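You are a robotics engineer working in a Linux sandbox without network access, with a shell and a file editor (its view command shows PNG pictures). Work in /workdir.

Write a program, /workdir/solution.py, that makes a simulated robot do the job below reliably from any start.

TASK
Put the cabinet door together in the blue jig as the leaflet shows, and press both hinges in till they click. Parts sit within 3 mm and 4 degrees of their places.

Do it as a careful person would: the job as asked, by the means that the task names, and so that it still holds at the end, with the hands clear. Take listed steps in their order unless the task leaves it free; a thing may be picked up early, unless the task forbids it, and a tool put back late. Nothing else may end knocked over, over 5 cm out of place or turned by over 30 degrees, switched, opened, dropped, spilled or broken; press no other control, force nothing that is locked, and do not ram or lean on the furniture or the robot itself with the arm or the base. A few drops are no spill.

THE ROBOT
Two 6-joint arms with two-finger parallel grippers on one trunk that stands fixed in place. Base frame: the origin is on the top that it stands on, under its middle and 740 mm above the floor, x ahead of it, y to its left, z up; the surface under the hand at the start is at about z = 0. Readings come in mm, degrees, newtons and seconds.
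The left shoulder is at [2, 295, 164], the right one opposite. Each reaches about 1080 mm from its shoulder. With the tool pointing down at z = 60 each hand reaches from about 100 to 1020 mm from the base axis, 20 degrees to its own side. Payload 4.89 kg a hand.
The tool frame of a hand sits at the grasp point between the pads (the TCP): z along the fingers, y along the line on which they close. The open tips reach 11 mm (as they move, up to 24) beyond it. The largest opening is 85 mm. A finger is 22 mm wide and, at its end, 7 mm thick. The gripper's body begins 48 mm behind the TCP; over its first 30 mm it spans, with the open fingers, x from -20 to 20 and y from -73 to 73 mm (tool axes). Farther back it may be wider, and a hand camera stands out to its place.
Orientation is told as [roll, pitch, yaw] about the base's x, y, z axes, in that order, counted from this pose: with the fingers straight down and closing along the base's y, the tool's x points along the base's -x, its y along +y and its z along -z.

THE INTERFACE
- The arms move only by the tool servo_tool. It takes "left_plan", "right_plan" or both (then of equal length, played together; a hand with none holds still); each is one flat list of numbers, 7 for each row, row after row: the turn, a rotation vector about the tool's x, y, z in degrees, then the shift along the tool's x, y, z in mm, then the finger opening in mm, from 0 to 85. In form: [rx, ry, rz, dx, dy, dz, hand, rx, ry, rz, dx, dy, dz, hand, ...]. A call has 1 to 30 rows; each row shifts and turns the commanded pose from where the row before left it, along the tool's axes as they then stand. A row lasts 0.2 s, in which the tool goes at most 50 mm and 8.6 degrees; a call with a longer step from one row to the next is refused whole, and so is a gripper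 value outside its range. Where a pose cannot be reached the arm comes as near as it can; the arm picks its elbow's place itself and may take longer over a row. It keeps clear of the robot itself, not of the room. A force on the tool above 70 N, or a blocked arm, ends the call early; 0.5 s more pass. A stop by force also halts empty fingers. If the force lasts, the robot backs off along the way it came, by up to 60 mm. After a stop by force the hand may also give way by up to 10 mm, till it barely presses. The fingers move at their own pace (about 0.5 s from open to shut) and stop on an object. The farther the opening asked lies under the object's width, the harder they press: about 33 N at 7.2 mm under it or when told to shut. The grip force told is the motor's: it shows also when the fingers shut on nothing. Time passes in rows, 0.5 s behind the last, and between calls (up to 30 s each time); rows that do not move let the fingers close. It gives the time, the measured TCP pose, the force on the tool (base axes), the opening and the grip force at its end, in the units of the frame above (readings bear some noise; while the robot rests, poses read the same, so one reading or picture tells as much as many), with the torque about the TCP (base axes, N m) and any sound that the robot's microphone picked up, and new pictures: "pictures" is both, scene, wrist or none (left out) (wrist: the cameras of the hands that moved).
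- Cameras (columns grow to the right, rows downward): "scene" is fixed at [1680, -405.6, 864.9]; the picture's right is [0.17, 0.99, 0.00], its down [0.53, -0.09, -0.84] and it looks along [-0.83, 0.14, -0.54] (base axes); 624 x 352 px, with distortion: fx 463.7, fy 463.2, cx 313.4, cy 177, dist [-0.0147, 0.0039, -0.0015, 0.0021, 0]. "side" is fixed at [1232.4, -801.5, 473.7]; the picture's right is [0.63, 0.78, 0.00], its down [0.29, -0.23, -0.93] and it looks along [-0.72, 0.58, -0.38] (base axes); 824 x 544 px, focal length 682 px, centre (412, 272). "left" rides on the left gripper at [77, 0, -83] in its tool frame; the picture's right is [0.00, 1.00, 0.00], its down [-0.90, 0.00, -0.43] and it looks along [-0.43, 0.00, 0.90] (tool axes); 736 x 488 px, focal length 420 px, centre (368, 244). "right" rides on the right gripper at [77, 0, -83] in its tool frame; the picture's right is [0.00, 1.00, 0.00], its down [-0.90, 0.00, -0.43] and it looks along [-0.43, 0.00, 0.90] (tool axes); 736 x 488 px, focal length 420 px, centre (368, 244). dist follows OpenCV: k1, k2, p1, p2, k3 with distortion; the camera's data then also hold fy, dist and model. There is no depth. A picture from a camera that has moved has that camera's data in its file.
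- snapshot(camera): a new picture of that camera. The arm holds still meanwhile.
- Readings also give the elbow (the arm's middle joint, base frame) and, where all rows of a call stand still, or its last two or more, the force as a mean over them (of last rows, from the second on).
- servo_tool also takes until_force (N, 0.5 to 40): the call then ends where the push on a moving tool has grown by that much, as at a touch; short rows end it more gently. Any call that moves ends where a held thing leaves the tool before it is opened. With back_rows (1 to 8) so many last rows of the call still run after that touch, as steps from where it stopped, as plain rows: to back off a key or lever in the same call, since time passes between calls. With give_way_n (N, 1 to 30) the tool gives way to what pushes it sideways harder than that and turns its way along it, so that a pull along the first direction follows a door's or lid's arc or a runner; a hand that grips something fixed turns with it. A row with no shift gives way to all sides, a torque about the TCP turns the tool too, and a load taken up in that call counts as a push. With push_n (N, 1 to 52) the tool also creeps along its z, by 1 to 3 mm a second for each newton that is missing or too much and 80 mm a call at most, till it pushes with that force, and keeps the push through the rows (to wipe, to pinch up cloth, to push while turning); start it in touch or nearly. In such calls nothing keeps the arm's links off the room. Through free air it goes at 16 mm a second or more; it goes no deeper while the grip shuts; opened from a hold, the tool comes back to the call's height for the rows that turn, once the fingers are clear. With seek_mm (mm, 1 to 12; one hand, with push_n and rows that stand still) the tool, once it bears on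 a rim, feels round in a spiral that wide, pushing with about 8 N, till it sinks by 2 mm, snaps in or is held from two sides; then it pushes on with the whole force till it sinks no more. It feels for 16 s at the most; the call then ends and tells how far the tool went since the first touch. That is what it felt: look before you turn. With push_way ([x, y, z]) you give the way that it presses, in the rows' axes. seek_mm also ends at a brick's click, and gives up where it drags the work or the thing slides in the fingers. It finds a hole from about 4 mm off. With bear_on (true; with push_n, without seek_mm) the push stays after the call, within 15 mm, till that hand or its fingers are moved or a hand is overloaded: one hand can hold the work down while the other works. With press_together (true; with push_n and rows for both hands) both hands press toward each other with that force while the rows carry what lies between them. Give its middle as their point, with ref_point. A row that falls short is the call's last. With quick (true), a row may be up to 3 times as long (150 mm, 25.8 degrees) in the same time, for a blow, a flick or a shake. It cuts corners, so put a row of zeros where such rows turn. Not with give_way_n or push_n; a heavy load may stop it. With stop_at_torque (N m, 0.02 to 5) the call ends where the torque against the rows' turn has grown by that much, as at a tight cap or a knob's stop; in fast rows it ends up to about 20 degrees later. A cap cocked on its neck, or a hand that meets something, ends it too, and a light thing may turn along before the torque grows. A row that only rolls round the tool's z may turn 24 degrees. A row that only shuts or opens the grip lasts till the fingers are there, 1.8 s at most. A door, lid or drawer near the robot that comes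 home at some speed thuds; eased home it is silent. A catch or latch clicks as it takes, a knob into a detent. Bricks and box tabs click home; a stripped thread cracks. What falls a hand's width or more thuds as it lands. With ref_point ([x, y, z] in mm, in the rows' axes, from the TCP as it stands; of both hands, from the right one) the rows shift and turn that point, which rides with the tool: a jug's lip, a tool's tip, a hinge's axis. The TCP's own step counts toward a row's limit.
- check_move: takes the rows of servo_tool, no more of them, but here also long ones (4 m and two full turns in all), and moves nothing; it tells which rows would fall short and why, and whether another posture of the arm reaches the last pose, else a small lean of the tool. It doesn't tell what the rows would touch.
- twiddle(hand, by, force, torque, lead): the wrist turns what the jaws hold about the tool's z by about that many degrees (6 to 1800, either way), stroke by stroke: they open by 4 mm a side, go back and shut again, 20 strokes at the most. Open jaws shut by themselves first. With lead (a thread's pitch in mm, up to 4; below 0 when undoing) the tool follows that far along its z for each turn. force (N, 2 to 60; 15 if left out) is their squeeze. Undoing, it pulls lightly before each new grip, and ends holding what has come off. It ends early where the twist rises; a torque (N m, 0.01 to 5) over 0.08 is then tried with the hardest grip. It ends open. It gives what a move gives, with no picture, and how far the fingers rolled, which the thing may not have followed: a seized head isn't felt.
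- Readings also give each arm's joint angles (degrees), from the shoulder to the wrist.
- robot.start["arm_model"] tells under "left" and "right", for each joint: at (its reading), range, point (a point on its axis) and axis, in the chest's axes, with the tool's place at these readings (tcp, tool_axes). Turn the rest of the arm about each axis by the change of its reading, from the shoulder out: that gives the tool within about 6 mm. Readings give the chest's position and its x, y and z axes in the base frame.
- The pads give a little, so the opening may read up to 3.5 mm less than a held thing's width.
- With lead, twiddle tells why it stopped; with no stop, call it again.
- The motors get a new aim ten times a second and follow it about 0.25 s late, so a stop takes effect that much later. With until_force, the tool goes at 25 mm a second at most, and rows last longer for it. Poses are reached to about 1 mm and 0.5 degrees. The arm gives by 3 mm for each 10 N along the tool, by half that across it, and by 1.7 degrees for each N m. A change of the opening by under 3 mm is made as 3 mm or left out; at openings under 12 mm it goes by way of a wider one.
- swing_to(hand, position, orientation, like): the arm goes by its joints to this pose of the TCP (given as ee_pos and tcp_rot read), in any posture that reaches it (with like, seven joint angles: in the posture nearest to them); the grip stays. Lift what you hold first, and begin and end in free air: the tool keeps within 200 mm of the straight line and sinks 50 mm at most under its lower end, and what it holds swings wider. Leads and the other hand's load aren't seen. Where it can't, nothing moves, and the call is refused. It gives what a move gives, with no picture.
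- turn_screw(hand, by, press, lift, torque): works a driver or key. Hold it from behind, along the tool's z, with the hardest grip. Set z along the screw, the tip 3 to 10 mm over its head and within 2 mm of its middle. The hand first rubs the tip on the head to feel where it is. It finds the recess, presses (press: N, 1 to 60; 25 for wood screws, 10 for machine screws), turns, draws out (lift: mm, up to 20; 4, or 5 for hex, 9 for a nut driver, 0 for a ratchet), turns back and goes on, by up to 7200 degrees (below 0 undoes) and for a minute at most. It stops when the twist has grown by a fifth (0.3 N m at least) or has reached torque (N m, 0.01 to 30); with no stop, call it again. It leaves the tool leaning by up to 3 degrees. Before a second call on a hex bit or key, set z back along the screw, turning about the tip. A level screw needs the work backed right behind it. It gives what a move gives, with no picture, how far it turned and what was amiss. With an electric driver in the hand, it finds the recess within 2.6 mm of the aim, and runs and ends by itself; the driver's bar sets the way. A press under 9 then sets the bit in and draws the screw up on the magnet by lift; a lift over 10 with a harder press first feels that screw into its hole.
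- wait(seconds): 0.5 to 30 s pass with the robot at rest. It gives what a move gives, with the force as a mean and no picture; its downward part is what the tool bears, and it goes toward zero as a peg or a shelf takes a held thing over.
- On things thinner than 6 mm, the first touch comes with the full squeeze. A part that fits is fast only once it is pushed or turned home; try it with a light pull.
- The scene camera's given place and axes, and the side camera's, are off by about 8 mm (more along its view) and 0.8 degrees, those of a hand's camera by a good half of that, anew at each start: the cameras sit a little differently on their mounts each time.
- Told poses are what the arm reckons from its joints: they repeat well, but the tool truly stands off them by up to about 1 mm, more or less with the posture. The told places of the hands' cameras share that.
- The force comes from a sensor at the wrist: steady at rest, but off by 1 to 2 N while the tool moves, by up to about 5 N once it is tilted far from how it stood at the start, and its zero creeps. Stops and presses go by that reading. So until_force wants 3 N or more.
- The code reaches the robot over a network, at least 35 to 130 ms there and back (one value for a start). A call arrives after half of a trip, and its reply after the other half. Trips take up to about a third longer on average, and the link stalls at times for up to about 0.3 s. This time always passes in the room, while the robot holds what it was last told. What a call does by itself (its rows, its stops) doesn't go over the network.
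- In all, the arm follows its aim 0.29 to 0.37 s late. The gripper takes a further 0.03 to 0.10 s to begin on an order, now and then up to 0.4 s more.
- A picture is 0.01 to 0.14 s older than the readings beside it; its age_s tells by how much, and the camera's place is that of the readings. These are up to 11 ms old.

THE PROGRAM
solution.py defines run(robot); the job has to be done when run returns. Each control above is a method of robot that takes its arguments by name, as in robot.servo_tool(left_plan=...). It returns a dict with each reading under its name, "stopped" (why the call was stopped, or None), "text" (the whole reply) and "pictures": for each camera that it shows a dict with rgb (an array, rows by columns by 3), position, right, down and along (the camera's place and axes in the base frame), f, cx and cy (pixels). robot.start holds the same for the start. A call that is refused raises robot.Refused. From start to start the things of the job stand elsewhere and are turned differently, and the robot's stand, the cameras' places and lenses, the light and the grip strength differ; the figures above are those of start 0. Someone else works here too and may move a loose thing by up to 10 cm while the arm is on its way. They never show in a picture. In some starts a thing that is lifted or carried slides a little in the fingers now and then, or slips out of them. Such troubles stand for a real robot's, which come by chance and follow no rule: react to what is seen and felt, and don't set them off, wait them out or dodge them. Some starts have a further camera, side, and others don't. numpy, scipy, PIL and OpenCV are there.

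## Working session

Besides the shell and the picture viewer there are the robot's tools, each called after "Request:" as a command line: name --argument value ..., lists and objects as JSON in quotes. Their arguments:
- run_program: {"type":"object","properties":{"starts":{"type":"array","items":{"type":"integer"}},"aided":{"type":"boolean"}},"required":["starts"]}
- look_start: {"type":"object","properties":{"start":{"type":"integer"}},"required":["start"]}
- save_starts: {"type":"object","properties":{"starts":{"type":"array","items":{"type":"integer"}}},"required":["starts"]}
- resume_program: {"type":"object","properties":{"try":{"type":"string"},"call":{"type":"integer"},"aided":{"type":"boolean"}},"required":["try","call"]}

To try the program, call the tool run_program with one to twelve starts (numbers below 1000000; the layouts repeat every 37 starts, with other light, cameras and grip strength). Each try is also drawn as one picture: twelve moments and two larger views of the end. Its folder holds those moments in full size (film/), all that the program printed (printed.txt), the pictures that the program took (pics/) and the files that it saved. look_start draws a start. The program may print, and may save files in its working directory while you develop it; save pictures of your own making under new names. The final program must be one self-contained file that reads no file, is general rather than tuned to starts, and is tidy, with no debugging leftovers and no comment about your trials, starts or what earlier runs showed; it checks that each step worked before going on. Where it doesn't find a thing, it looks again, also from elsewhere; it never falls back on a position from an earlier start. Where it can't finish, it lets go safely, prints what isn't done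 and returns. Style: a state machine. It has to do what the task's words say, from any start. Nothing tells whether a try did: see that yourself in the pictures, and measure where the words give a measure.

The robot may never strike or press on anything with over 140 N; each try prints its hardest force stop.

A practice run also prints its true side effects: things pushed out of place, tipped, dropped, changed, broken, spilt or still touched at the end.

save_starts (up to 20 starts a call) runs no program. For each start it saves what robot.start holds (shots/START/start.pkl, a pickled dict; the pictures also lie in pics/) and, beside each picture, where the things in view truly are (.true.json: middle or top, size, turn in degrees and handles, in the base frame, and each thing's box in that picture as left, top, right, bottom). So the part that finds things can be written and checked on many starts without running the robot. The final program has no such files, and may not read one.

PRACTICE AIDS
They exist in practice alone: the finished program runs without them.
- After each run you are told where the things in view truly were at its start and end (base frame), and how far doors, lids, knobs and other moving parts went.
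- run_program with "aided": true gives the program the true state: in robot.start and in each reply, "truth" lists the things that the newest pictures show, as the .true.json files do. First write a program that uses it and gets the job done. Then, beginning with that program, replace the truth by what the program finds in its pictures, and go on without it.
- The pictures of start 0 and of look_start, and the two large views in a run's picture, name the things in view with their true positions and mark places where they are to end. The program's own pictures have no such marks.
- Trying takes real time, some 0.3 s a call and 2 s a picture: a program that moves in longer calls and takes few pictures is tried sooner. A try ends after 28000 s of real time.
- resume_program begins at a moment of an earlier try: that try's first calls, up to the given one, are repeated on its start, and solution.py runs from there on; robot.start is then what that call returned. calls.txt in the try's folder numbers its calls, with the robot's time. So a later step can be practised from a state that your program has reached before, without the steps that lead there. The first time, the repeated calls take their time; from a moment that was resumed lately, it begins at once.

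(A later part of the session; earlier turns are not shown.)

```bash
cd /workdir && sed -n 400,750p src/p7_job.py
```

```text
            part.slack = SETTLED
        align(views, cell.things(), [3, 3, 3, 2, 2], mounts, wobble=True)
        for place in self.places:
            for part in self.loose(place.kind):
                if not place.part and self.sits(part, place):
                    place.part, part.pose = part, part.pose @ self.nearest_alike(part, place)
        cell.unknown, self.in_doubt = None, False
        [tell(cell, p) for p in cell.parts]  #D
        return self.choose

    def choose(self):
        """Picks the next place by the leaflet and the part for it, or a part that has to make way first."""
        cell = self.cell
        self.worker, self.setbacks = cell.arms['right'], 0
        cell.park(self.watcher)
        if self.in_doubt:
            return self.survey
        if any(place.part and not place.clicked for place in self.hinges):
            return self.press
        places = next(filter(None, ([place for place in step if not place.part] for step in self.leaflet)), None)
        if not places:
            return self.check
        parts = self.loose(places[0].kind)
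        merits = np.zeros((len(parts), len(places)))
        if len(parts) > 1:
            for i, part in enumerate(parts):
                taking = takeable(cell, self.worker, part, GRIPS[part.kind])
                merits[i] = [best_merit(placeable(cell, self.worker, part, taking, self.goals(place))) for place in places]
            merits = merits * 1.1 + merits[::-1, ::-1] - [[50 * bool(self.lying_on(part))] for part in parts]
        i, k = np.unravel_index(merits.argmax(), merits.shape)
        self.part, self.target = parts[i], places[k]
        T, gates = self.goals(self.target)[0]
        way = [shift(gate) @ T for gate in [*gates, gates[-1] / 2, np.zeros(3)]]
        hindrance = self.lying_on(self.part) or self.lying_in(way, self.part.shape, -2, self.part)
        if hindrance:
            self.part, self.target = self.lying_on(hindrance) or hindrance, None
        note('choose', self.part.kind, merits.ravel(), self.target and self.target.pose[:3, 3])  #D
        return self.locate

    def locate(self):
        """Looks closely at the part from two sides."""
        cell, part = self.cell, self.part
        views, known = cell.look_at(self.worker, part, 2), cell.things([part])[1:]
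        found = views and refit(part, views, cell.kit, known)
        shot(cell, views, 'locate', found or part)  #D
        if found:
            part.pose = found.pose
            tell(cell, found)  #D
            return self.plan
        found = views and search(part.kind, views[-1:], cell.kit, known, part.middle)
        if not found:
            raise Trouble(f'the {part.kind} is not where it was')
        part.pose = found.pose
        tell(cell, found)  #D
        return self.again(self.locate, f'the {part.kind} is not made out')

    def plan(self):
        """Finds a grip that brings the part to its place, or else to where it can be taken for that."""
        cell, part = self.cell, self.part
        self.plans[part] += 1
        whim = 0.25 * max(self.plans[part] - 2, 0)      # so that a grip that fails isn't picked for ever
        square = [grips.but(merits=RNG.normal(grips.merits, whim)) for grips in GRIPS[part.kind]]
        if self.pick(square) or self.pick([grips.but(lean=lean) for lean in leans(cell, part) for grips in square]):
            self.origin = part.pose
            cell.park(self.watcher)
            return self.take
        neighbour = self.target and self.lying_in([part.pose], part.shape, -35, part)
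        if not neighbour or self.plans[part] % 2:
            return self.drag
        self.part, self.target = neighbour, None
        return self.locate

    def drag(self):
        """Draws a part for which there is no grip to a better place."""
        cell, part = self.cell, self.part
        for arm in (self.worker, self.watcher):
            with arm.alone():
                found = dragging(cell, arm, part)
            if found:
                break
        else:
            raise Trouble(f'no grip is found for the {part.kind}')
        (tool, pull), self.worker = found, arm
        note('drag', arm.hand, to_step(inv(cell.kit.pose) @ tool), pull @ cell.kit.pose[:3, :3])  #D
        cell.park(self.watcher)
        arm.grip(0)
        arm.travel(tool @ shift(0, 0, -BACKING[-1]))
        if arm.feel(tool, 5, 3) and not arm.feel(shift(0, 0, -10) @ tool, 4, 1):
            note('touch', to_step(inv(tool) @ arm.tool), arm.felt[0])  #D
            arm.slide(shift(pull) @ arm.aim, 3, push_n=6, push_way=(-arm.aim[2, :3]).tolist())
            note('dragged', arm.stopped, (arm.tool[:3, 3] - tool[:3, 3]) @ cell.kit.pose[:3, :3], arm.felt[0])  #D
            part.pose = shift(pull) @ part.pose
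        arm.aim = arm.tool
        arm.feel(shift(0, 0, 60) @ arm.aim, 10, 5)
        arm.grip(60)
        return self.again(self.locate, f'the {part.kind} does not come into the open')

    def pick(self, choice):
        """Settles on the best thing to do with one of these grips, and on the hand for it; tells whether there is any."""
        cell, part, takings = self.cell, self.part, {}
        for self.place, self.then, able, goals in self.options():
            for arm in (self.worker, self.watcher):
                with arm.alone():
                    if arm not in takings:
                        takings[arm] = takeable(cell, arm, part, choice)
                    self.grip = takings[arm] and first_feasible(cell, arm, part, able(cell, arm, part, takings[arm], goals))
                if self.grip:
                    grip = self.grip  #D
                    note('plan', arm.hand, self.then.__name__, grip.merits, grip.openings, grip.tools[:3, 3], grip.tools[:3, 2], grip.tools[:3, 0], to_step(inv(cell.kit.pose) @ grip.goal[0]), to_step(grip.lean)[3:])  #D
                    self.worker = arm
                    return True
        return False

    def options(self):
        """What can be done with the part, the best first: its next place, the state after its
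        carrying, the function that picks the grips for that, and the goals that this is given."""
        part = self.part
        goals = self.goals(self.target) if self.target else []
        stands = [s for s in self.stands if s.kind == part.kind and gap(part.pose, self.goal(s))[0] > 10]
        for place in [self.target, *stands] if self.target else stands * (part.kind == 'panel'):
            yield place, self.line_up, placeable, self.goals(place)
        yield None, self.lay_down, layable, goals
        yield self.target, self.hand_over, passable, goals

    def take(self):
        cell, arm, part = self.cell, self.worker, self.part
        tool = part.pose @ self.grip.lean @ self.grip.tools
        arm.grip(self.grip.openings)
        arm.travel(tool @ shift(0, 0, -BACKING[-1]))
        if not self.is_there(part, [cell.view(arm.hand)]):
            return self.retake(f'the {part.kind} has moved')
        if not arm.feel(tool, 8, 3) or not (self.is_there(part, [cell.view(arm.hand)]) or part.support > 0.4):
            note('not arrived', arm.stopped, to_step(inv(tool) @ arm.tool))  #D
            arm.slide(tool @ shift(0, 0, -BACKING[-1]))
            return self.retake(f'the fingers do not get round the {part.kind}')
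        arm.settle(tool)
        arm.grip(0)
        note('gripped', arm.opening, arm.reading('ft_force'), to_step(inv(tool) @ arm.tool))  #D
        if abs(arm.opening + 1 - self.grip.width) > 3:
            arm.grip(max(self.grip.openings, arm.opening + 6))
            arm.withdraw()
            return self.retake(f'the fingers do not close on the {part.kind}')
        arm.held, arm.grasp, arm.width = part, inv(arm.tool) @ part.pose @ self.grip.lean, arm.opening
        if self.watcher.held:
            self.watcher.let_go()
            cell.park(self.watcher)
        elif not arm.feel(shift(0, 0, LIFT) @ arm.aim, 20, 4):
            arm.slide(tool, 3)
            arm.let_go()
            raise Trouble(f'the {part.kind} does not come free')
        return self.carry

    def retake(self, reason):
        """The state with which a failed taking begins again."""
        if not self.watcher.held:
            return self.again(self.locate, reason)
        self.swap()
        return self.again(self.hand_over, reason)

    def carry(self):
        T, gates = self.grip.goal
        self.worker.travel(shift(gates[0]) @ T @ inv(self.worker.grasp))
        self.setbacks = 0
        return self.then

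    def hand_over(self):
        """The watching hand takes the part from the working one, and goes on with it."""
        self.measure(2)
        self.worker.settle(self.grip.goal[0] @ inv(self.worker.grasp))
        self.swap()
        self.then = self.line_up
        return self.take

    def lay_down(self):
        arm = self.worker
        arm.feel(shift(0, 0, -LIFT - 8) @ arm.aim, 4, 3)
        note('laid', to_step(inv(self.grip.goal[0]) @ self.part.pose), arm.stopped)  #D
        arm.let_go()
        self.part.pose = self.grip.goal[0]
        return self.choose

    def line_up(self):
        """Takes the part through the gates, and measures it at each."""
        cell, arm, part, place = self.cell, self.worker, self.part, self.place
        self.alike = self.nearest_alike(part, place)
        for offsets in (place.gates, [place.hover]):
            stations = [self.tool_at(offset) for offset in (*place.gates, np.zeros(3))]
            self.measure(1, self.front, [*stations[1:], stations[-1] @ shift(0, 0, -BACKING[-1])])
            with arm.alone():
                stations = [self.tool_at(offset)[None] for offset in (*place.gates, np.zeros(3))]
                if room(cell.space(arm, None, [part], NO_LOAD), stations, -1.5, 0)[0] < -1.5:
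                    raise Trouble(f'the {part.kind} has slid too far in the fingers')
            if not self.trail:
                arm.tare()
            for offset in offsets:
                if not arm.feel(self.tool_at(offset), 5, 3):
                    self.retrace()
                    return self.again(self.line_up, f'the {part.kind} meets something on its way')
                self.trail.append(arm.aim)
            note('gate', self.off())  #D
        return self.insert

    def insert(self):
        arm, place, R = self.worker, self.place, self.cell.kit.pose[:3, :3]
        slant = SLANT * (place is self.panel)
        narrow = X if place in (self.lower, *self.hinges) else Y
        arm.steer(self.tool_at(place.hover, slant), moved(arm.grasp, self.front).mean(0), R @ narrow)
        note('steered', self.off())  #D
        self.trail.append(arm.aim)
        if place is self.lower:
            self.thread()
        is_in = not slant or self.lead(108.5, True)
        if slant and is_in:
            self.trail.append(arm.aim)
            arm.nudge(self.tool_at(self.offset) @ inv(self.tool_at(self.offset, slant)))
        if not (is_in and self.lead(place.short)):
            self.retrace()
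            return self.again(self.line_up, f'the {self.part.kind} does not go home')
        self.trail = []
        return self.release

    def release(self):
        """Lets go of the part, and looks whether it stays."""
        cell, part, place = self.cell, self.part, self.place
        unguided = ~np.any([place.way, *(axis for _, axis in place.mouths)], 0)
        part.pose = shift(cell.kit.pose[:3, :3] @ (unguided * self.offset - place.short * place.way)) @ self.goal(place)
        part.slack, place.part = SETTLED, part if place is self.target else None
        self.alike = np.eye(4)  #D
        self.worker.let_go()
        views = [cell.view(hand) for hand in HANDS]
        self.fit_door(views, [] if place.part else [part])
        note('released', self.off(), part.support)  #D
        shot(self.cell, views, 'released', self.part)  #D
        if part.support < 0.5 or not self.sits(part, place):
            raise Trouble(f'the {part.kind} has not stayed in its place')
        cell.park(self.watcher)
        return self.choose if place.part or self.in_doubt or not self.target else self.locate

    def press(self):
        """Squeezes a hinge's wing and the stile between the fingers till the hinge clicks."""
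        cell, arm = self.cell, self.worker
        place = next(place for place in self.hinges if place.part and not place.clicked)
        tools = pliers(cell, arm, place.part, self.goal(place))
        if not len(tools):
            raise Trouble('the fingers do not get at the hinge')
        tool = tools[self.setbacks % len(tools)]
        arm.grip(PLIERS_OPENING)
        arm.travel(tool @ shift(0, 0, -BACKING[-1]))
        if arm.feel(tool, 6, 3):
            arm.tare()
            for opening in (24, 20, 0, 0):
                arm.grip(opening)
                arm.nudge(shift(tool[:3, 1] * (arm.felt[0] @ tool[:3, 1]) / 8))
                note('squeeze', arm.opening, arm.reading('gripper_force'), arm.felt[0], cell.clicks)  #D
            place.clicked = cell.clicks > sum(hinge.clicked for hinge in self.hinges)
            arm.grip(PLIERS_OPENING)
        arm.withdraw()
        if not place.clicked:
            return self.again(self.press, 'the hinge does not click')
        place.part.pose = self.goal(place)
        return self.choose

    def check(self):
        """Looks at the finished door."""
        views = self.look_round(DOOR_VIEWS)
        self.review_door(views)
        shot(self.cell, views, 'check')  #D
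        [tell(self.cell, p) for p in self.cell.parts]  #D
        if self.loose():
            raise Trouble('the door is not as it should be')
        if abs(self.top_offset) > 1.5:
            return self.again(self.centre, 'the bored stile stands off the middle')
        return None

    def centre(self):
        """Slides the bored stile along the tenons to the middle of the door."""
        cell, arm, stile = self.cell, self.worker, self.upper.part
        cell.park(self.watcher)
        grips = ranked(takeable(cell, arm, stile, GRIPS[stile.kind][:1]))
        if not grips:
            raise Trouble('the fingers do not get at the bored stile')
        tool, change = stile.pose @ grips[0].tools, shift(-self.top_offset * cell.kit.pose[:3, 0])
        arm.grip(grips[0].openings)
        arm.travel(tool @ shift(0, 0, -BACKING[-1]))
        if arm.feel(tool, 8, 3):
            arm.settle(tool)
            arm.grip(0)
            arm.nudge(change)
            note('centred', self.top_offset, arm.felt[0])  #D
            self.move_top(change)
        arm.let_go()
        return self.check

    def recover(self):
        """After a step that went wrong: frees the hands, so that everything can be looked at anew."""
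        cell, self.in_doubt = self.cell, True
        if self.watcher.held:
            self.swap()
        for arm in (self.watcher, self.worker):
            if not arm.held and cell.space(arm).clearance(arm.joints)[0] < 15:
                arm.grip(arm.opening + 14)
                arm.withdraw()
        cell.park(self.watcher)
        if not self.worker.held:
            self.trail = []
            return self.survey
        self.retrace()
        return self.set_aside

    def set_aside(self):
        """Finds a way to be rid of the held part: to put it down, to hand it over, or to put it back."""
        cell, arm, part = self.cell, self.worker, self.part
        held = [Grips(self.grip.axis, arm.width, inv(arm.grasp)[None], np.zeros(1))]
        options = [(self.clips, self.line_up, placeable, self.goals(self.clips))] * (part.kind == 'panel')
        options += [(None, self.lay_down, layable, []),
                    (self.target, self.hand_over, passable, self.goals(self.target) if self.target else []),
                    (None, self.lay_down, placeable, [(self.origin, [LIFT * Z])])]
        for self.place, self.then, able, goals in options:
            for self.grip in ranked(able(cell, arm, part, held, goals))[:10]:
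                T, gates = self.grip.goal
                if cell.space(arm).route(arm.tool, shift(gates[0]) @ T @ self.grip.tools) is not None:
                    return self.carry
        raise Trouble(f'no place is found to put the {part.kind} down')

    def finish(self):
        """Lets go safely, takes the hands clear, and tells what is not done."""
        for arm in self.cell.arms.values():
            with contextlib.suppress(Trouble):
                if arm.held:
                    arm.feel(shift(0, 0, -arm.tool[2, 3]) @ arm.aim, 4, 4)
                    arm.let_go()
            with contextlib.suppress(Trouble):
                self.cell.park(arm)
        for place in self.places:
            if not (place.part and self.sits(place.part, place, 3)):
                print(f'Not done: a {place.kind} is not in its place.')
            elif place in self.hinges and not place.clicked:
                print('Not done: a hinge has not clicked.')


MOST_TROUBLES = 6


def run(robot):
    Job(robot).run()
```

```bash
cd /workdir && cat dev/ed.py dev/t17.py dev/t16.py dev/data.py dev/dbg.py dev/b.sh dev/res.py; grep -n "route\|\.travel(\|is_free\|clearance" src/*.py | grep -v "^src/p3"
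```

```text
def sub(f,a,b):
    f='/workdir/'+f
    s=open(f).read(); assert s.count(a)==1,(f,a,s.count(a)); open(f,'w').write(s.replace(a,b))
J='src/p7_job.py'
def between(f,a,b,new):
    s=open('/workdir/'+f).read(); assert s.count(a)==1 and s.count(b)>=1,(a,b,s.count(a),s.count(b))
    i=s.index(a); j=s.index(b,i); open('/workdir/'+f,'w').write(s[:i]+new+s[j:])
from data import *
for run,call in (('026_start16',631),('026_start16',819)):
    j=job_at(run,call,'press');c=j.cell;arm=j.worker;K=inv(c.kit.pose)
    place=[p for p in j.hinges if p.part][0]
    tools=pliers(c,arm,place.part,j.goal(place));print(len(tools))
    arm.grip(35);sp=c.space(arm)
    w=sp.route(arm.tool,tools[0]@shift(0,0,-60))
    hs=place.part.solids
    print(len(w))
    for q in w[::max(1,len(w)//28)]:
        A=arm.linkage.balls(q)[0];T=arm.linkage.tool(q)[0];H=gripper_balls(35);A=np.vstack([A,np.c_[moved(T,H[:,:3]),H[:,3]]])
        d=hs.distance(A[:,:3])-A[:,3];print((K@T)[:3,3].round(0),(K@T)[:3,2],q.round(0),sp.clearance(q).round(1),d.min().round(1),d.argmin())
    break
from data import *
j=job_at('026_start13',424,'recover');c=j.cell
L,R=c.arms['left'],c.arms['right']
K=inv(c.kit.pose)
for a in (L,R): print(a.hand,(K@a.tool)[:3,3],(K@a.tool)[:3,2],(K@a.tool)[:3,0],a.joints,c.space(a).clearance(a.joints))
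A,B=L.balls(),R.balls()
D=cdist(A[:,:3],B[:,:3])-A[:,3:]-B[:,3]
for k in np.argsort(D.ravel())[:6]:
    i,m=np.unravel_index(k,D.shape);print(i,m,D[i,m].round(1),A[i],B[m])
print(len(A))
w=c.space(L).route(L.tool,PARKED['left'])
for q in w[:12]:
    A=L.linkage.balls(q)[0];T=L.linkage.tool(q)[0];H=gripper_balls(85);A=np.vstack([A,np.c_[moved(T,H[:,:3]),H[:,3]]])
    D=cdist(A[:,:3],B[:,:3])-A[:,3:]-B[:,3];print(q,D.min().round(1),np.unravel_index(D.argmin(),D.shape))
import re,sys,glob,json,pickle,time,os;sys.path.insert(0,'/workdir');sys.path.insert(0,'/workdir/dev')
import numpy as np,cv2
np.set_printoptions(precision=2,suppress=True,linewidth=170)
import lib as S
from lib import *
from lay import things
from mont import mont
STARTS=[0,1,2,4,5,8,13,16,19,23,25,26]
def pic(f):
    j=json.load(open(f[:-4]+'.json'));j['rgb']=cv2.imread(f)[...,::-1];return j
def survey(s):
    d=sorted(glob.glob(f'/workdir/runs/00[78]_start{s}'))[0]
    kit,rec=pickle.load(open(d+'/survey.pkl','rb'))
    fs=[f for f in sorted(glob.glob(d+'/pics/*.png')) if '/000_' not in f]
    fingers=Solids.around(gripper_clouds(85)).at(inv(CAMERA))
    return kit,[View(pic(f),c,np.eye(4),fingers,b) for f,(c,t,b) in zip(fs,rec)]
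def truth(s):
    os.chdir('/workdir');T=things(s)
    b=[t for t in T if t['name']=='door panel'][0]
    K=shift(b['centre'][0],b['centre'][1],0)@turn(Z,135)@shift(-295,-40,0)
    return K,T
def draw(view,things,scale=1,col=None,solids=None):
    im=cv2.resize(view.image[...,::-1].clip(0,255).astype(np.uint8),None,fx=scale,fy=scale,interpolation=cv2.INTER_CUBIC)
    solids=solids or solids_of(things)
    for i,t in enumerate(things):
        P=moved(t.pose,t.shape.edges);P=P[view.shows(P,solids)]
        c=(255,255,0) if t.kind=='kit' else [(0,0,255),(255,0,255),(0,255,255),(0,140,255)][i%4]
        for u in view.pixels(P): cv2.circle(im,tuple(((u+.5)*scale-.5).round().astype(int)),0 if scale<2 else 1,c,-1)
    return im
def calibrated(s):
    K0,V=survey(s);K,P,mounts,vp=pickle.load(open('/workdir/dev/cal.pkl','rb'))[s]
    for v,(p,w) in zip(V,vp):
        v.pose,v.wobble=p,w;v.fingers=Solids.around(gripper_clouds(85)).at(inv(CAMERA@mounts[v.camera]))
    return V,Thing('kit',K),[Thing('bored stile',P[0]),Thing('panel',P[1])],mounts
def load_shot(f,which=0):
    """views, things, part of a dumped shot"""
    d=os.path.dirname(f);V,T,P=pickle.load(open(f,'rb'));js={g:json.load(open(g[:-4]+'.json')) for g in sorted(glob.glob(d+'/pics/*.png'))}
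    out=[];own=[int(os.path.basename(g).split('_')[0]) for c,told,*_ in V for m in [[g for g,j in js.items() if g.endswith(c+'.png') and np.linalg.norm(np.array(j['position'])-told[:3,3])<.12]] if len(m)==1 for g in m];guess=np.median(own)+.6 if own else 1e9
    for c,told,p,w,fi,b in V:
        m=[g for g,j in js.items() if g.endswith(c+'.png') and np.linalg.norm(np.array(j['position'])-told[:3,3])<.12]
        m=sorted(m,key=lambda g:abs(int(os.path.basename(g).split('_')[0])-guess))
        v=View(pic(m[0]),c,np.eye(4),fi and Solids(fi),b);v.pose,v.wobble=p,w;v.files=m;out.append(v)
    return out,[Thing(*t) for t in T],P and Thing(*P)
import builtins
def note(*a):
    print(*[('%.2f' % x if isinstance(x, (float, np.floating)) else x) for x in a], flush=True)
S.note=note;S.shot=lambda *a:0;S.tell=lambda *a:0
from fake import Fake
def job_from(s,things):
    """a job on the kinematic fake with these things known"""
    j=Job(Fake(s,S));c=j.cell;c.kit.pose=things[0].pose;c.parts=list(things[1:]);c.park(j.watcher)
    for pl in j.places:
        for p in c.parts:
            if p.kind==pl.kind and np.linalg.norm((inv(c.kit.pose)@p.pose)[:3,3]-pl.pose[:3,3])<6: pl.part=p
    return j
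def job_at(run,call,state='*'):
    import re
    d=pickle.load(open(sorted(glob.glob(f'/workdir/runs/{run}/s{call:03d}_{state}.pkl'),key=os.path.getmtime)[-1],'rb'))
    n=int(re.search(r'start(\d+)',run)[1])%37
    job=Job(Fake(n if n<27 else 0,S));c=job.cell;allp=job.places+job.stands
    c.kit.pose,c.mounts,c.parts=d['kit'],d['mounts'],[Thing(*p) for p in d['parts']]
    at=lambda L,i:None if i is None else L[i]
    for p,i in zip(job.places,d['fitted']): p.part=at(c.parts,i)
    for h,(aim,asked,held,grasp,width) in d['arms'].items():
        a=c.arms[h];c.robot.T[h]=aim;a.aim,a.asked=aim,(width if held is not None else asked);a.play(aim[None])
        a.held,a.grasp,a.width=at(c.parts,held),grasp,width
    job.part,job.target,job.place,job.alike=at(c.parts,d.get('part')),at(allp,d.get('target')),at(allp,d.get('place')),d.get('alike')
    job.worker,job.origin=c.arms[d['worker']],d.get('origin')
    mk=lambda g:g and GRIPS['hinge'][0].but(**dict(g,onward=mk(g.get('onward'))))
    job.grip=mk(d.get('grip'))
    if d.get('then'): job.then=getattr(job,d['then'])
    for p,k in zip(job.places,d.get('clicked',[])): p.clicked=k
    job.in_doubt=False
    return job


import pickle
np.set_printoptions(precision=2, suppress=True, linewidth=200)
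def note(*a):
    with open('log.txt', 'a') as f:
        print(*[('%.2f' % x if isinstance(x, (float, np.floating)) else x) for x in a], file=f)
_print = print
def print(*a, **k):
    _print(*a, **k)
    if 'file' not in k: note('PRINT', *a)
def tell(cell, p):
    T = inv(cell.kit.pose) @ p.pose
    note('  ', p.kind, T[:3, 3].round(1), 'x', T[:3, 0], 'up', T[2, :3], 'sup', p.support, int(p.seen), 'cover', getattr(p, 'cover', 0))
SHOTS = [0]
def shot(cell, views, name, part=None):
    SHOTS[0] += 1
    if not views: return
    things = [t for t in cell.things() if part is None or t.kind != part.kind or gap(t.pose, part.pose)[0] > 25] + ([part] if part else [])
    solids, ims = solids_of(things), []
    for v in views:
        im = np.ascontiguousarray(v.image[..., ::-1].clip(0, 255).astype(np.uint8))
        for t in things:
            P = moved(t.pose, t.shape.edges); P = P[v.shows(P, solids)]
            for u in v.pixels(P):
                cv2.circle(im, tuple(u.round().astype(int)), 0, (0, 0, 255) if t is part else (255, 255, 0) if t.kind == 'kit' else (255, 0, 255), -1)
        ims.append(im)
    ims += [ims[0] * 0] * (-len(ims) % 3 if len(ims) > 3 else 0)
    cv2.imwrite('d%02d_%s.jpg' % (SHOTS[0], name), np.vstack([np.hstack(ims[i:i + 3]) for i in range(0, len(ims), 3)]), [1, 90])
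    pickle.dump(([(v.camera, v.told, v.pose, v.wobble, v.fingers and v.fingers.faces, v.balls) for v in views], [(t.kind, t.pose) for t in cell.things()], part and (part.kind, part.pose)),
                open('d%02d_%s.pkl' % (SHOTS[0], name), 'wb'))
CALLS = [0]
_call = Cell.call
def call(self, *a, **k):
    CALLS[0] += 1
    r = _call(self, *a, **k)
    odd = [l for l in r['text'].split('\n') if l.strip() and not l.startswith(('time_s', 'left_', 'right_', 'left joints allow', 'right joints allow', 'chest'))]
    keys = [x for x in r if not x.startswith(('time_s', 'left_', 'right_', 'left joints allow', 'right joints allow', 'chest', 'text', 'stopped', 'pictures'))]
    if odd or keys: note('   #', CALLS[0], odd, {x: r[x] for x in keys})
    return r
Cell.call = call
_snap = Cell.view
def snap(self, camera, picture=None):
    CALLS[0] += picture is None
    return _snap(self, camera, picture)
Cell.view = snap
def dump(job, state):
    c = job.cell
    if c.kit.pose is None: return
    ix = lambda p: c.parts.index(p) if p in c.parts else None
    allp = job.places + job.stands
    g = getattr(job, 'grip', None)
    d = dict(state=state, kit=c.kit.pose, mounts=c.mounts, parts=[(p.kind, p.pose) for p in c.parts], fitted=[ix(p.part) for p in job.places],
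             arms={h: (a.aim, a.asked, ix(a.held), a.grasp, a.width) for h, a in c.arms.items()}, part=ix(job.part), worker=job.worker.hand,
             target=job.target and allp.index(job.target), place=job.place and allp.index(job.place), grip=g and dict(g.__dict__, onward=g.onward and dict(g.onward.__dict__, onward=None)), origin=job.origin, rests={h: a.rest for h, a in c.arms.items()},
             alike=getattr(job, 'alike', None), then=getattr(job, 'then', None) and job.then.__name__,
             clicked=[p.clicked for p in job.places], clicks=c.clicks, trail=job.trail)
    pickle.dump(d, open('s%03d_%s.pkl' % (CALLS[0], state), 'wb'))
def run(robot):
    if 'RESUME' not in globals():
        return Job(robot).run()
    import base64
    d = pickle.loads(base64.b64decode(RESUME)); CALLS[0] = d['call']
    start = dict(robot.start); start['arm_model'] = d['arm_model']
    start['pictures'] = {h: dict(p, rgb=np.zeros((488, 736, 3), np.uint8)) for h, p in d['pictures'].items()}
    robot.start = start
    job = Job(robot); c = job.cell; allp = job.places + job.stands
    c.kit.pose, c.mounts, c.parts = d['kit'], d['mounts'], [Thing(*p) for p in d['parts']]
    at = lambda L, i: None if i is None else L[i]
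    for p, i in zip(job.places, d['fitted']): p.part = at(c.parts, i)
    for h, (aim, asked, held, grasp, width) in d.get('arms', {}).items():
        a = c.arms[h]; a.aim, a.asked, a.held, a.grasp, a.width = aim, asked, at(c.parts, held), grasp, width
    job.part, job.target, job.place, job.alike = at(c.parts, d.get('part')), at(allp, d.get('target')), at(allp, d.get('place')), d.get('alike')
    job.worker, job.origin = c.arms[d.get('worker', 'right')], d.get('origin')
    mk = lambda g: g and GRIPS['hinge'][0].but(**dict(g, onward=mk(g.get('onward'))))
    job.grip = mk(d.get('grip'))
    for h, r in d.get('rests', {}).items(): c.arms[h].rest = r
    if d.get('then'): job.then = getattr(job, d['then'])
    for p, k in zip(job.places, d.get('clicked', [])): p.clicked = k
    job.in_doubt = False
    c.clicks, job.trail = d.get('clicks', 0), d.get('trail', [])
    first = getattr(job, d['state'])
    def once():
        del job.survey
        return first
    job.survey = once
    job.run()
cd /workdir; cat src/p1_geom.py src/p2_shapes.py src/p3_robot.py src/p4_vision.py src/p4b_search.py src/p5_arm.py src/p6_grasp.py $(ls src/p7*.py 2>/dev/null) > dev/lib.py
cat dev/lib.py "$@" > solution.py
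"""res.py run call [state]: builds solution.py to resume there"""
import sys,glob,pickle,base64,os,re
run,call=sys.argv[1],int(sys.argv[2])
d=pickle.load(open(sorted(glob.glob(f'/workdir/runs/{run}/s{call:03d}_*.pkl'),key=os.path.getmtime)[-1],'rb'));d['call']=call
if len(sys.argv)>3: d['state']=sys.argv[3]
n=int(re.search(r'start(\d+)',run)[1]);f=f'/workdir/shots/{n}/start.pkl'
st=pickle.load(open(f if os.path.exists(f) else f'/workdir/shots/{n%37}/start.pkl','rb'))
d['arm_model']=st['arm_model'];d['pictures']={h:{k:st['pictures'][h][k] for k in('f','cx','cy')} for h in('left','right')}
os.system('sh /workdir/dev/b.sh dev/dbg.py '+' '.join(sys.argv[4:]))
open('/workdir/solution.py','a').write('\nRESUME = %r\n'%base64.b64encode(pickle.dumps(d)).decode())
print(d['state'])
src/p5_arm.py:167:            way = self.cell.space(self).route(self.tool, T)
src/p5_arm.py:228:            way = space.route(arm.tool, T)
src/p5_arm.py:230:                arm.travel(T, way)
src/p5_arm.py:241:        return self.first_view(arm, tools[self.space(arm).clearance(arm.linkage.joints(tools, JOINT_SPARE)) > 20])
src/p5_arm.py:262:        some = some[self.space(arm).clearance(q[some]) > 22]
src/p5_arm.py:280:            arm.travel(PARKED[arm.hand])
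src/p6_grasp.py:74:    """The least clearance over each row's stations (tool poses); rows under least aren't followed up."""
src/p6_grasp.py:79:            gaps[live] = np.minimum(gaps[live], space.clearance(space.linkage.joints(tools[live], spare)))
src/p6_grasp.py:230:    if cell.space(arm, grip.openings).route(arm.tool, tool @ shift(0, 0, -BACKING[-1])) is None:
src/p6_grasp.py:233:    return carrying.route(shift(0, 0, LIFT) @ tool, shift(gates[0]) @ T @ grip.tools) is not None
src/p7_job.py:486:        arm.travel(tool @ shift(0, 0, -BACKING[-1]))
src/p7_job.py:528:        arm.travel(tool @ shift(0, 0, -BACKING[-1]))
src/p7_job.py:561:        self.worker.travel(shift(gates[0]) @ T @ inv(self.worker.grasp))
src/p7_job.py:647:        arm.travel(tool @ shift(0, 0, -BACKING[-1]))
src/p7_job.py:683:        arm.travel(tool @ shift(0, 0, -BACKING[-1]))
src/p7_job.py:699:            if not arm.held and cell.space(arm).clearance(arm.joints)[0] < 15:
src/p7_job.py:720:                if cell.space(arm).route(arm.tool, shift(gates[0]) @ T @ self.grip.tools) is not None:
```

```bash
cd /workdir && cat src/p4b_search.py; cat dev/dry.py dev/mc.py
```

```text
# ---------------------------------------------------------------- finding the parts

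class Clues:
    """What one picture says about where a part may be: pixels that nothing known explains, and edges."""

    CELL = 4

    def __init__(self, view, kit, known, near=None):
        self.view = view
        self.range = view.pose[2, 3] - 30 if near is None else max(view.local(near)[2], 80)
        columns, rows = view.size // self.CELL
        grid = np.stack(np.meshgrid(np.arange(columns), np.arange(rows)), -1).reshape(-1, 2)
        rays, eye = view.rays((grid + 0.5) * self.CELL - 0.5), view.pose[:3, 3]
        depth, which = solids_of([kit] + known).hit(eye, rays)
        ground = np.where(which < 0, 3, np.append(KIT_COLOURS, 4)[np.minimum(which, len(KIT_COLOURS))])
        robot = view.robot_hit(rays)
        table = moved(inv(kit.pose), eye + rays * (-eye[2] / np.minimum(rays[:, 2:], -1e-6)))
        beyond = (abs(table[:, 0]) > 640) | (table[:, 1] < -330) | (table[:, 1] > np.where(table[:, 0] < 10, 175, 230))
        ground[(ground == 3) & beyond] = 4
        ground[robot < depth] = 4

        def spread_out(values):
            return cv2.resize(values.reshape(rows, columns), tuple(view.size), interpolation=cv2.INTER_NEAREST)

        red, blue, light = view.tints()
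        green = (red < -0.05) & (blue < -0.12) & (light > 3.8)
        if green.sum() < 500:
            red, blue, light = red + 0.17, blue + 0.29, light - 4.8
        else:
            red, blue, light = (c - np.median(c[green]) for c in (red, blue, light))
        unlike = [(np.hypot(red, blue) - 0.13) / 0.05, (0.3 - blue + red) / 0.15,
                  np.maximum((light + 0.1) / 0.15, np.minimum(red - blue - 0.15, light + 0.8) / 0.08),
                  (np.maximum(blue + 0.12, 0) * 0.85 + (0.39 - red) * 0.55 - 0.12) / 0.06, np.zeros_like(red)]
        self.strange = np.ones_like(red)
        for colour, measure in enumerate(unlike):
            near = cv2.dilate(spread_out((ground == colour).astype(np.uint8)), np.ones((5, 5))) > 0
            self.strange[near] = np.clip(measure[near], -1, self.strange[near])
        self.depth = spread_out(np.minimum(depth, robot).astype(np.float32))

        gx, gy = (cv2.Sobel(np.log(view.image + 12), cv2.CV_32F, *d) / 8 for d in ((1, 0), (0, 1)))
        grain = np.stack([(gy * gy - gx * gx).sum(2), -2 * (gx * gy).sum(2)], -1)
        power = np.linalg.norm(grain, axis=2, keepdims=True)
        self.grains = {0: grain / (power + 0.004)}

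    def grain(self, level):
        """The edges' doubled directions, blurred over 2 ** level pixels."""
        if level not in self.grains:
            self.grains[level] = cv2.GaussianBlur(self.grains[0], (0, 0), 2 ** level) * np.hypot(1, 0.7 * 2 ** level)
        return self.grains[level]

    def _sample(self, image, p):
        uv = p[..., :2] / np.maximum(p[..., 2:], 1) * self.view.lens[0] + self.view.lens[1:]
        depth, inside = lookup(self.depth, uv)
        return lookup(image, uv)[0], inside & (p[..., 2] < depth + 8) & (p[..., 2] > 25)

    def at(self, points):
        value, shown = self._sample(self.strange, self.view.local(points))
        return value * shown

    def merit(self, shape, poses, blur, count):
        """For each pose: how well the shape covers strange pixels, and its edges lie on edges."""
        merits = np.zeros(len(poses))
        middles = moved(poses, shape.middle[None])[:, 0]
        uv, distance = self.view.pixels(middles), self.view.local(middles)[:, 2]
        border = np.ptp(shape.corners, axis=0).max() / 2 * self.view.lens[0] / np.maximum(distance[:, None], 1)
        near = ((uv > -border) & (uv < self.view.size + border)).all(1) & (distance > 0)
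        if not near.any():
            return merits
        M = (inv(self.view.pose) @ poses[near]).astype(np.float32)
        turned = M[:, :3, :3].swapaxes(1, 2)
        p = moved(M, shape.skin[:count].astype(np.float32))
        facing = -(shape.normals[:count].astype(np.float32) @ turned * p).sum(2) / np.linalg.norm(p, axis=2)
        value, shown = self._sample(self.strange, p)
        nearness = np.minimum(self.range / np.maximum(p[..., 2], 1), 1.5) ** 2
        cover = (np.maximum(facing, 0) * nearness * value * shown).mean(1)

        some = shape.outline[:count]
        p, t = moved(M, shape.edges[some].astype(np.float32)), shape.tangents[some].astype(np.float32) @ turned
        front = np.minimum(*((shape.sides[some, k].astype(np.float32) @ turned * p).sum(2) for k in (0, 1))) < 0
        dx, dy = (t[..., k] - p[..., k] / np.maximum(p[..., 2], 1) * t[..., 2] for k in (0, 1))
        length = np.hypot(dx, dy) + 1e-6
        level = int(np.clip(np.round(np.log2(blur * self.view.lens[0] / np.median(distance[near]))), 0, 4))
        grain, shown = self._sample(self.grain(level), p)
        match = np.clip((grain[..., 0] * (dx * dx - dy * dy) + grain[..., 1] * 2 * dx * dy) / length ** 2, -0.2, 0.9)
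        merits[near] = 2.5 * cover + 2.5 * ((match - 0.15) * length * front * shown).mean(1)
        return merits


RESTS = {'plain stile': [(Z, 2), (-Z, 2), (Y, 1), (-Y, 1)],
         'bored stile': [(Z, 2), (-Z, 2), (Y, 1), (-Y, 1)],
         'panel': [(Z, 2), (Y, 2)],
         'rail': [(Y, 6), (X, 1), (-X, 1), (Z, 1), (Y + Z, 1), (Z - Y, 1)],
         'hinge': [(Z, 12), (-Z, 2), (Y, 1), (-Y, 1), (X, 1)]}      # a part's upward axis, and how usual it is
TWINS = {'plain stile': [turn(X, 180)], 'bored stile': [turn(X, 180), turn(Y, 180), turn(Z, 180)],
         'panel': [], 'rail': [turn(Z, 180)], 'hinge': []}           # turns that leave the outline nearly alike
FREE = np.array([8.0] * 3 + [8.0] * 3)


def guesses(kind, clue, count):
    """Resting poses that put the part on strange pixels, along the edges there; and the points at those pixels."""
    shape, view = SHAPES[kind], clue.view
    rows, columns = np.nonzero(cv2.erode(clue.strange, np.ones((4, 4))) > 0.5)
    if not len(rows):
        return np.zeros((0, 4, 4)), np.zeros((0, 3))
    pixels = np.c_[columns, rows][RNG.integers(0, len(rows), count)]
    grain = lookup(clue.grain(3), pixels)[0]
    angle = np.arctan2(grain[:, 1], grain[:, 0]) / 2
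    drop, aside = (view.rays(uv) for uv in (pixels, pixels + np.c_[np.cos(angle), np.sin(angle)]))
    drop, aside = (rays / np.minimum(rays[:, 2:], -1e-3) for rays in (drop, aside))
    yaw = np.degrees(np.arctan2(*(aside - drop).T[1::-1])) + 90 * RNG.integers(0, 4, count)
    wild = RNG.random((count, 1)) ** 2 * (0.25 if 'stile' in kind else 1)
    ups, shares = map(np.array, zip(*RESTS[kind]))
    ups = ups[RNG.choice(len(ups), count, p=shares / shares.sum())]
    lean = from_step(RNG.normal(size=(count, 6)) * wild * [0, 0, 0, 22, 22, 25])
    poses = turn(Z, yaw) @ lean @ inv(axes(ups, np.where(ups[:, :1] == 0, X, Y)))
    floor = RNG.choice([0, 12, 12, 12], count) + RNG.exponential(12, count) * (RNG.random(count) < 0.4)
    poses[:, 2, 3] = floor - moved(poses, shape.corners[::3])[..., 2].min(1)
    spots = moved(poses, shape.skin[RNG.integers(0, len(shape.skin), (count, 3))])
    spots = spots[np.arange(count), spots[..., 2].argmax(1)]
    points = view.pose[:3, 3] + drop * (spots[:, 2:] - view.pose[2, 3])
    return shift(points - spots) @ poses, points


def distinct(poses, count):
    """The first poses that differ from each other."""
    chosen = []
    for T in poses:
        if len(chosen) < count and all(gap(T, U)[0] > 3 or gap(T, U)[1] > 4 for U in chosen):
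            chosen.append(T)
    return chosen


def best_fit(kind, poses, clues, hiding, spreads, keep, resting=True):
    """Brings rough poses to fit the pictures; gives the best as a thing."""
    shape, views = SHAPES[kind], [clue.view for clue in clues]
    lever = np.minimum(np.degrees(2.5 / np.sqrt(np.ptp(shape.corners, axis=0) ** 2 @ (1 - np.eye(3)))), 2)

    solids = solids_of(hiding, TABLE.at(hiding[0].pose))
    probes = np.vstack([shape.corners[RNG.permutation(len(shape.corners))[:30]], shape.skin[:20]])

    def merit(poses, spread, count=90):
        total = sum(clue.merit(shape, poses, 0.8 * spread[0], count) for clue in clues)
        if resting and len(poses) < 3000:
            points = moved(poses, probes)
            height = solids.near(points[:, 0], 320).distance(points).min(1)
            total -= 0.1 * np.maximum(-height - 1 - spread[0] / 2, 0) + 0.03 * np.maximum(height - 5 - spread[0], 0)
        return total

    def polished(T):
        thing = Thing(kind, T, FREE)
        align(views, [thing], [5, 4, 4, 3, 3, 2, 2], hiding=hiding)
        thing.merit = max(merit(thing.pose[None], [1.0], 600)[0], 0) ** 0.5 * thing.support
        return thing

    steps = [s * np.r_[1, 1, 1, lever] for s in spreads]
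    things = [polished(T) for T in distinct(climb(poses, merit, steps, keep), 4)]
    best = max(things, key=lambda thing: thing.merit)
    for twin in [np.eye(4)] + TWINS[kind]:
        shaken = best.pose @ twin @ from_step(RNG.normal(size=(12, 6)) * 2 * steps[-1])
        things += [polished(T) for T in [best.pose @ twin] + distinct(climb(shaken, merit, steps[-2:], [12, 6]), 2)]
    top = max(thing.merit for thing in things)
    return max((thing for thing in things if thing.merit >= 0.95 * top), key=lambda thing: thing.evidence)


def search(kind, views, kit, known, near=None):
    """Looks for a part of this kind among what the known things leave unexplained; None if it isn't there."""
    clues = [Clues(view, kit, known, near) for view in views]
    for _ in range(3):
        poses, points = map(np.concatenate, zip(*(guesses(kind, clue, 32000 // len(clues)) for clue in clues)))
        votes, local = np.array([clue.at(points) for clue in clues]), moved(inv(kit.pose), points)
        good = (abs(local[:, 0]) < 620) & (abs(local[:, 1] + 30) < 250)
        if near is not None:
            good &= np.linalg.norm(points[:, :2] - near[:2], axis=1) < 280
        liking = votes.sum(0) + 2 * np.minimum(votes, 0).sum(0) + RNG.normal(size=len(points)) * 1.5
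        poses = poses[good][np.argsort(-liking[good])[:8000]]
        if kind == 'panel':
            poses = np.concatenate([poses, [kit.pose @ PANEL_CLIPS]])
        if len(poses):
            thing = best_fit(kind, poses, clues, [kit] + known, [7, 4, 2, 1], [120, 50, 20, 10])
            if is_credible(thing, clues, [kit] + known):
                return thing
    return None


def refit(part, views, kit, known):
    """The part as these pictures show it near its known pose; None if it isn't there."""
    clues = [Clues(view, kit, known, part.middle) for view in views]
    poses = part.pose @ from_step(RNG.normal(size=(40, 6)) * np.linspace(0, 4, 40)[:, None])
    thing = best_fit(part.kind, poses, clues, [kit] + known, [2, 1], [16, 8])
    return thing if is_credible(thing, clues, [kit] + known, 3) else None


def is_credible(thing, clues, hiding, trust=0):
    """Whether the thing's edges were found, and its faces lie on pixels that nothing else explains.

    trust counts as so many such pixels, for a thing that is expected there.
    """
    points, normals = moved(thing.pose, thing.shape.skin), thing.shape.normals @ thing.pose[:3, :3].T
    solids, votes = solids_of([thing] + hiding), []
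    for clue in clues:
        facing = (normals * unit(clue.view.pose[:3, 3] - points)).sum(1)
        votes.append(clue.at(points) * clue.view.shows(points, solids) * facing ** 2)
    thing.cover = (np.maximum(votes, 0).sum() + trust) / max(np.abs(votes).sum() + trust, 2)
    return thing.seen > 60 and thing.support > 0.62 and thing.cover > (0.5 if thing.kind == 'hinge' else 0.72)


def likeliest(part, poses, views, hiding):
    """Of the part's fits that begin at these poses, the pose that the pictures bear out best."""
    rivals = [Thing(part.kind, T, part.slack) for T in poses]
    for rival in rivals:
        align(views, [rival], [5, 4, 3, 3, 2, 2], hiding=hiding)
    return max(rivals, key=lambda rival: rival.evidence - 1.5 * gap(rival.pose, part.pose)[0]).pose


def slid_poses(part, tool, views, kit, known):
    """The likeliest poses of a held part that may have slid and turned between the fingers."""
    clues = [Clues(view, kit, known, part.middle) for view in views]
    pads, closing = tool @ shift(0, 0, 8), abs(tool[:3, 1] @ part.pose[:3, :3]) > 0.7
    steps = RNG.normal(size=(4000, 6)) * [10, 0, 10, 0, 14, 0]
    lever = np.degrees(2.5 / np.linalg.norm(np.ptp(part.shape.corners, axis=0)))
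    poses = climb(pads @ from_step(steps) @ inv(pads) @ part.pose,
                  lambda poses, spread: sum(clue.merit(part.shape, poses, 0.8 * spread.max(), 120) for clue in clues),
                  [s * np.r_[~closing, closing * min(lever, 1)] for s in (3, 1.5, 0.7)], [60, 30, 16])
    return distinct(poses, 4)
"""dry run of the whole job on the kinematic fake: dry.py start..."""
from data import *
import fake
def layout(s):
    fs=sorted(glob.glob(f'/workdir/runs/*_start{s}/s*_choose.pkl'),key=lambda f:(-int(f.split('/')[3][:3]),f))
    fs=[f for f in fs if not any(i is not None for i in pickle.load(open(f,'rb'))['fitted'])]
    if fs:
        d=pickle.load(open(fs[0],'rb'));return [Thing('kit',d['kit'])]+[Thing(*p) for p in d['parts']]
    V,kit,_,_=calibrated(s)
    return [kit]+[Thing(*p) for p in pickle.load(open('/workdir/dev/parts.pkl','rb'))[s]]
def dry(s,things,verbose=False):
    j=job_from(s%37 if s%37<27 else 0,things);c=j.cell;j.in_doubt=False
    S.CALLS=[0];S.dump=lambda *a:0;log=[]
    def note(*a):
        if a[0]=='plan': log.append(f'{j.part.kind}:{a[1][0]}:{a[2]}:{a[3]:.1f}')
        if a[0] in('again',): log.append(str(a))
        if verbose: print(*a)
    S.note=note
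    st=c.robot.servo_tool
    def servo(**kw):
        r=st(**kw)
        for h in HANDS:
            if h+'_plan' in kw and kw[h+'_plan'][-1]==0: r[h+'_opening']=(j.grip.width-.5) if c.arms[h].held is None else c.arms[h].width
        return r
    c.robot.servo_tool=servo
    j.is_there=lambda *a:True
    j.fit_door=lambda *a:None
    j.review_door=lambda *a:None
    def locate():
        assert len(c.look_at(j.worker,j.part,2))==2 or log.append('FEWVIEWS') or 1
        return j.plan
    j.locate=locate
    def measure(count,focus=None,ahead=()):
        with j.worker.supposed(j.worker.tool,*ahead):
            if not c.look_at(j.watcher,j.part,count,focus,0.1): log.append('NOVIEW')
    j.measure=measure
    def release():
        j.part.support=1;j.part.pose=j.home;j.worker.grasp=inv(j.worker.tool)@j.home
        return Job.release(j)
    j.release=release
    def press():
        c.clicks=5;return Job.press(j)
    j.press=press
    def survey():
        if log: raise KeyError
        return j.choose
    j.survey=survey
    t=time.time()
    try: j.run()
    except KeyError: log.append('GAVE UP')
    print(s,'%.0fs cpu, %.0fs robot'%(time.time()-t,c.readings['time_s']),' '.join(log),flush=True)
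if __name__=='__main__':
    for s in map(int,sys.argv[1:]): dry(s,layout(s))
"""mc.py kind seed n: planner on random resting poses"""
from data import *
from dry import layout
kind,seed,n=sys.argv[1],int(sys.argv[2]),int(sys.argv[3])
rng=np.random.default_rng(seed);S.CALLS=[0]
KITS={0:0,1:1,2:2,6:6,7:7,8:8,11:11}
def scene(rng,kind):
    s=rng.choice([0,1,1,1,1,2,2,6,7,8,11]);K,_=truth(s)
    P=lambda k,T:Thing(k,K@T)
    parts=[P('plain stile',shift(0,40,52.5))]
    if kind=='rail':
        parts+=[P('panel',PANEL_CLIPS),P('bored stile',shift(0,-125,40.5))]
        if rng.random()<.5: parts.append(P('rail',shift(121.5,40,134)))
    else:
        parts+=[P('panel',shift(0,40,133)),P('bored stile',shift(0,40,215.5)),P('rail',shift(121.5,40,134)),P('rail',shift(-121.5,40,134)@turn(Z,180))]
    things=[Thing('kit',K)]+parts;sol=solids_of(things);sh=SHAPES[kind]
    while True:
        up=np.array(RESTING[kind][rng.integers(len(RESTING[kind]))],float)
        lo,hi=((-420,-160),(-190,150)) if kind=='rail' else ((190,-160),(410,150))
        T=shift(*rng.uniform(lo,hi),0)@turn(Z,rng.uniform(0,360))@inv(axes(up,X))
        T[2,3]=12-moved(T,sh.corners)[:,2].min()
        if abs(T[0,3])<400 and abs(T[1,3])<150 and Solids(sol.faces[1:]).distance(moved(K@T,sh.skin)).min()>3: break
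    part=P(kind,T);j=job_from(s,things+[part]);j.part=part;j.in_doubt=False
    j.target=[p for p in (j.rails[::-1] if kind=='rail' else j.hinges) if not p.part][0]
    return s,j,T
if __name__=='__main__':
  for i in range(n):
    s,j,T=scene(np.random.default_rng([seed,i]),kind);log=[]
    S.note=lambda *a:log.append(a)
    t=time.time()
    try: r=j.plan().__name__
    except Trouble as e: r='FAIL'
    p=[a for a in log if a[0]=='plan']
    print(i,s,T[:2,3].round(0),'yaw %4.0f'%np.degrees(np.arctan2(T[1,0],T[0,0])),r,p and (p[0][1],p[0][2],round(float(p[0][3]),1),p[0][-1]),'%.0fs'%(time.time()-t),flush=True)
```

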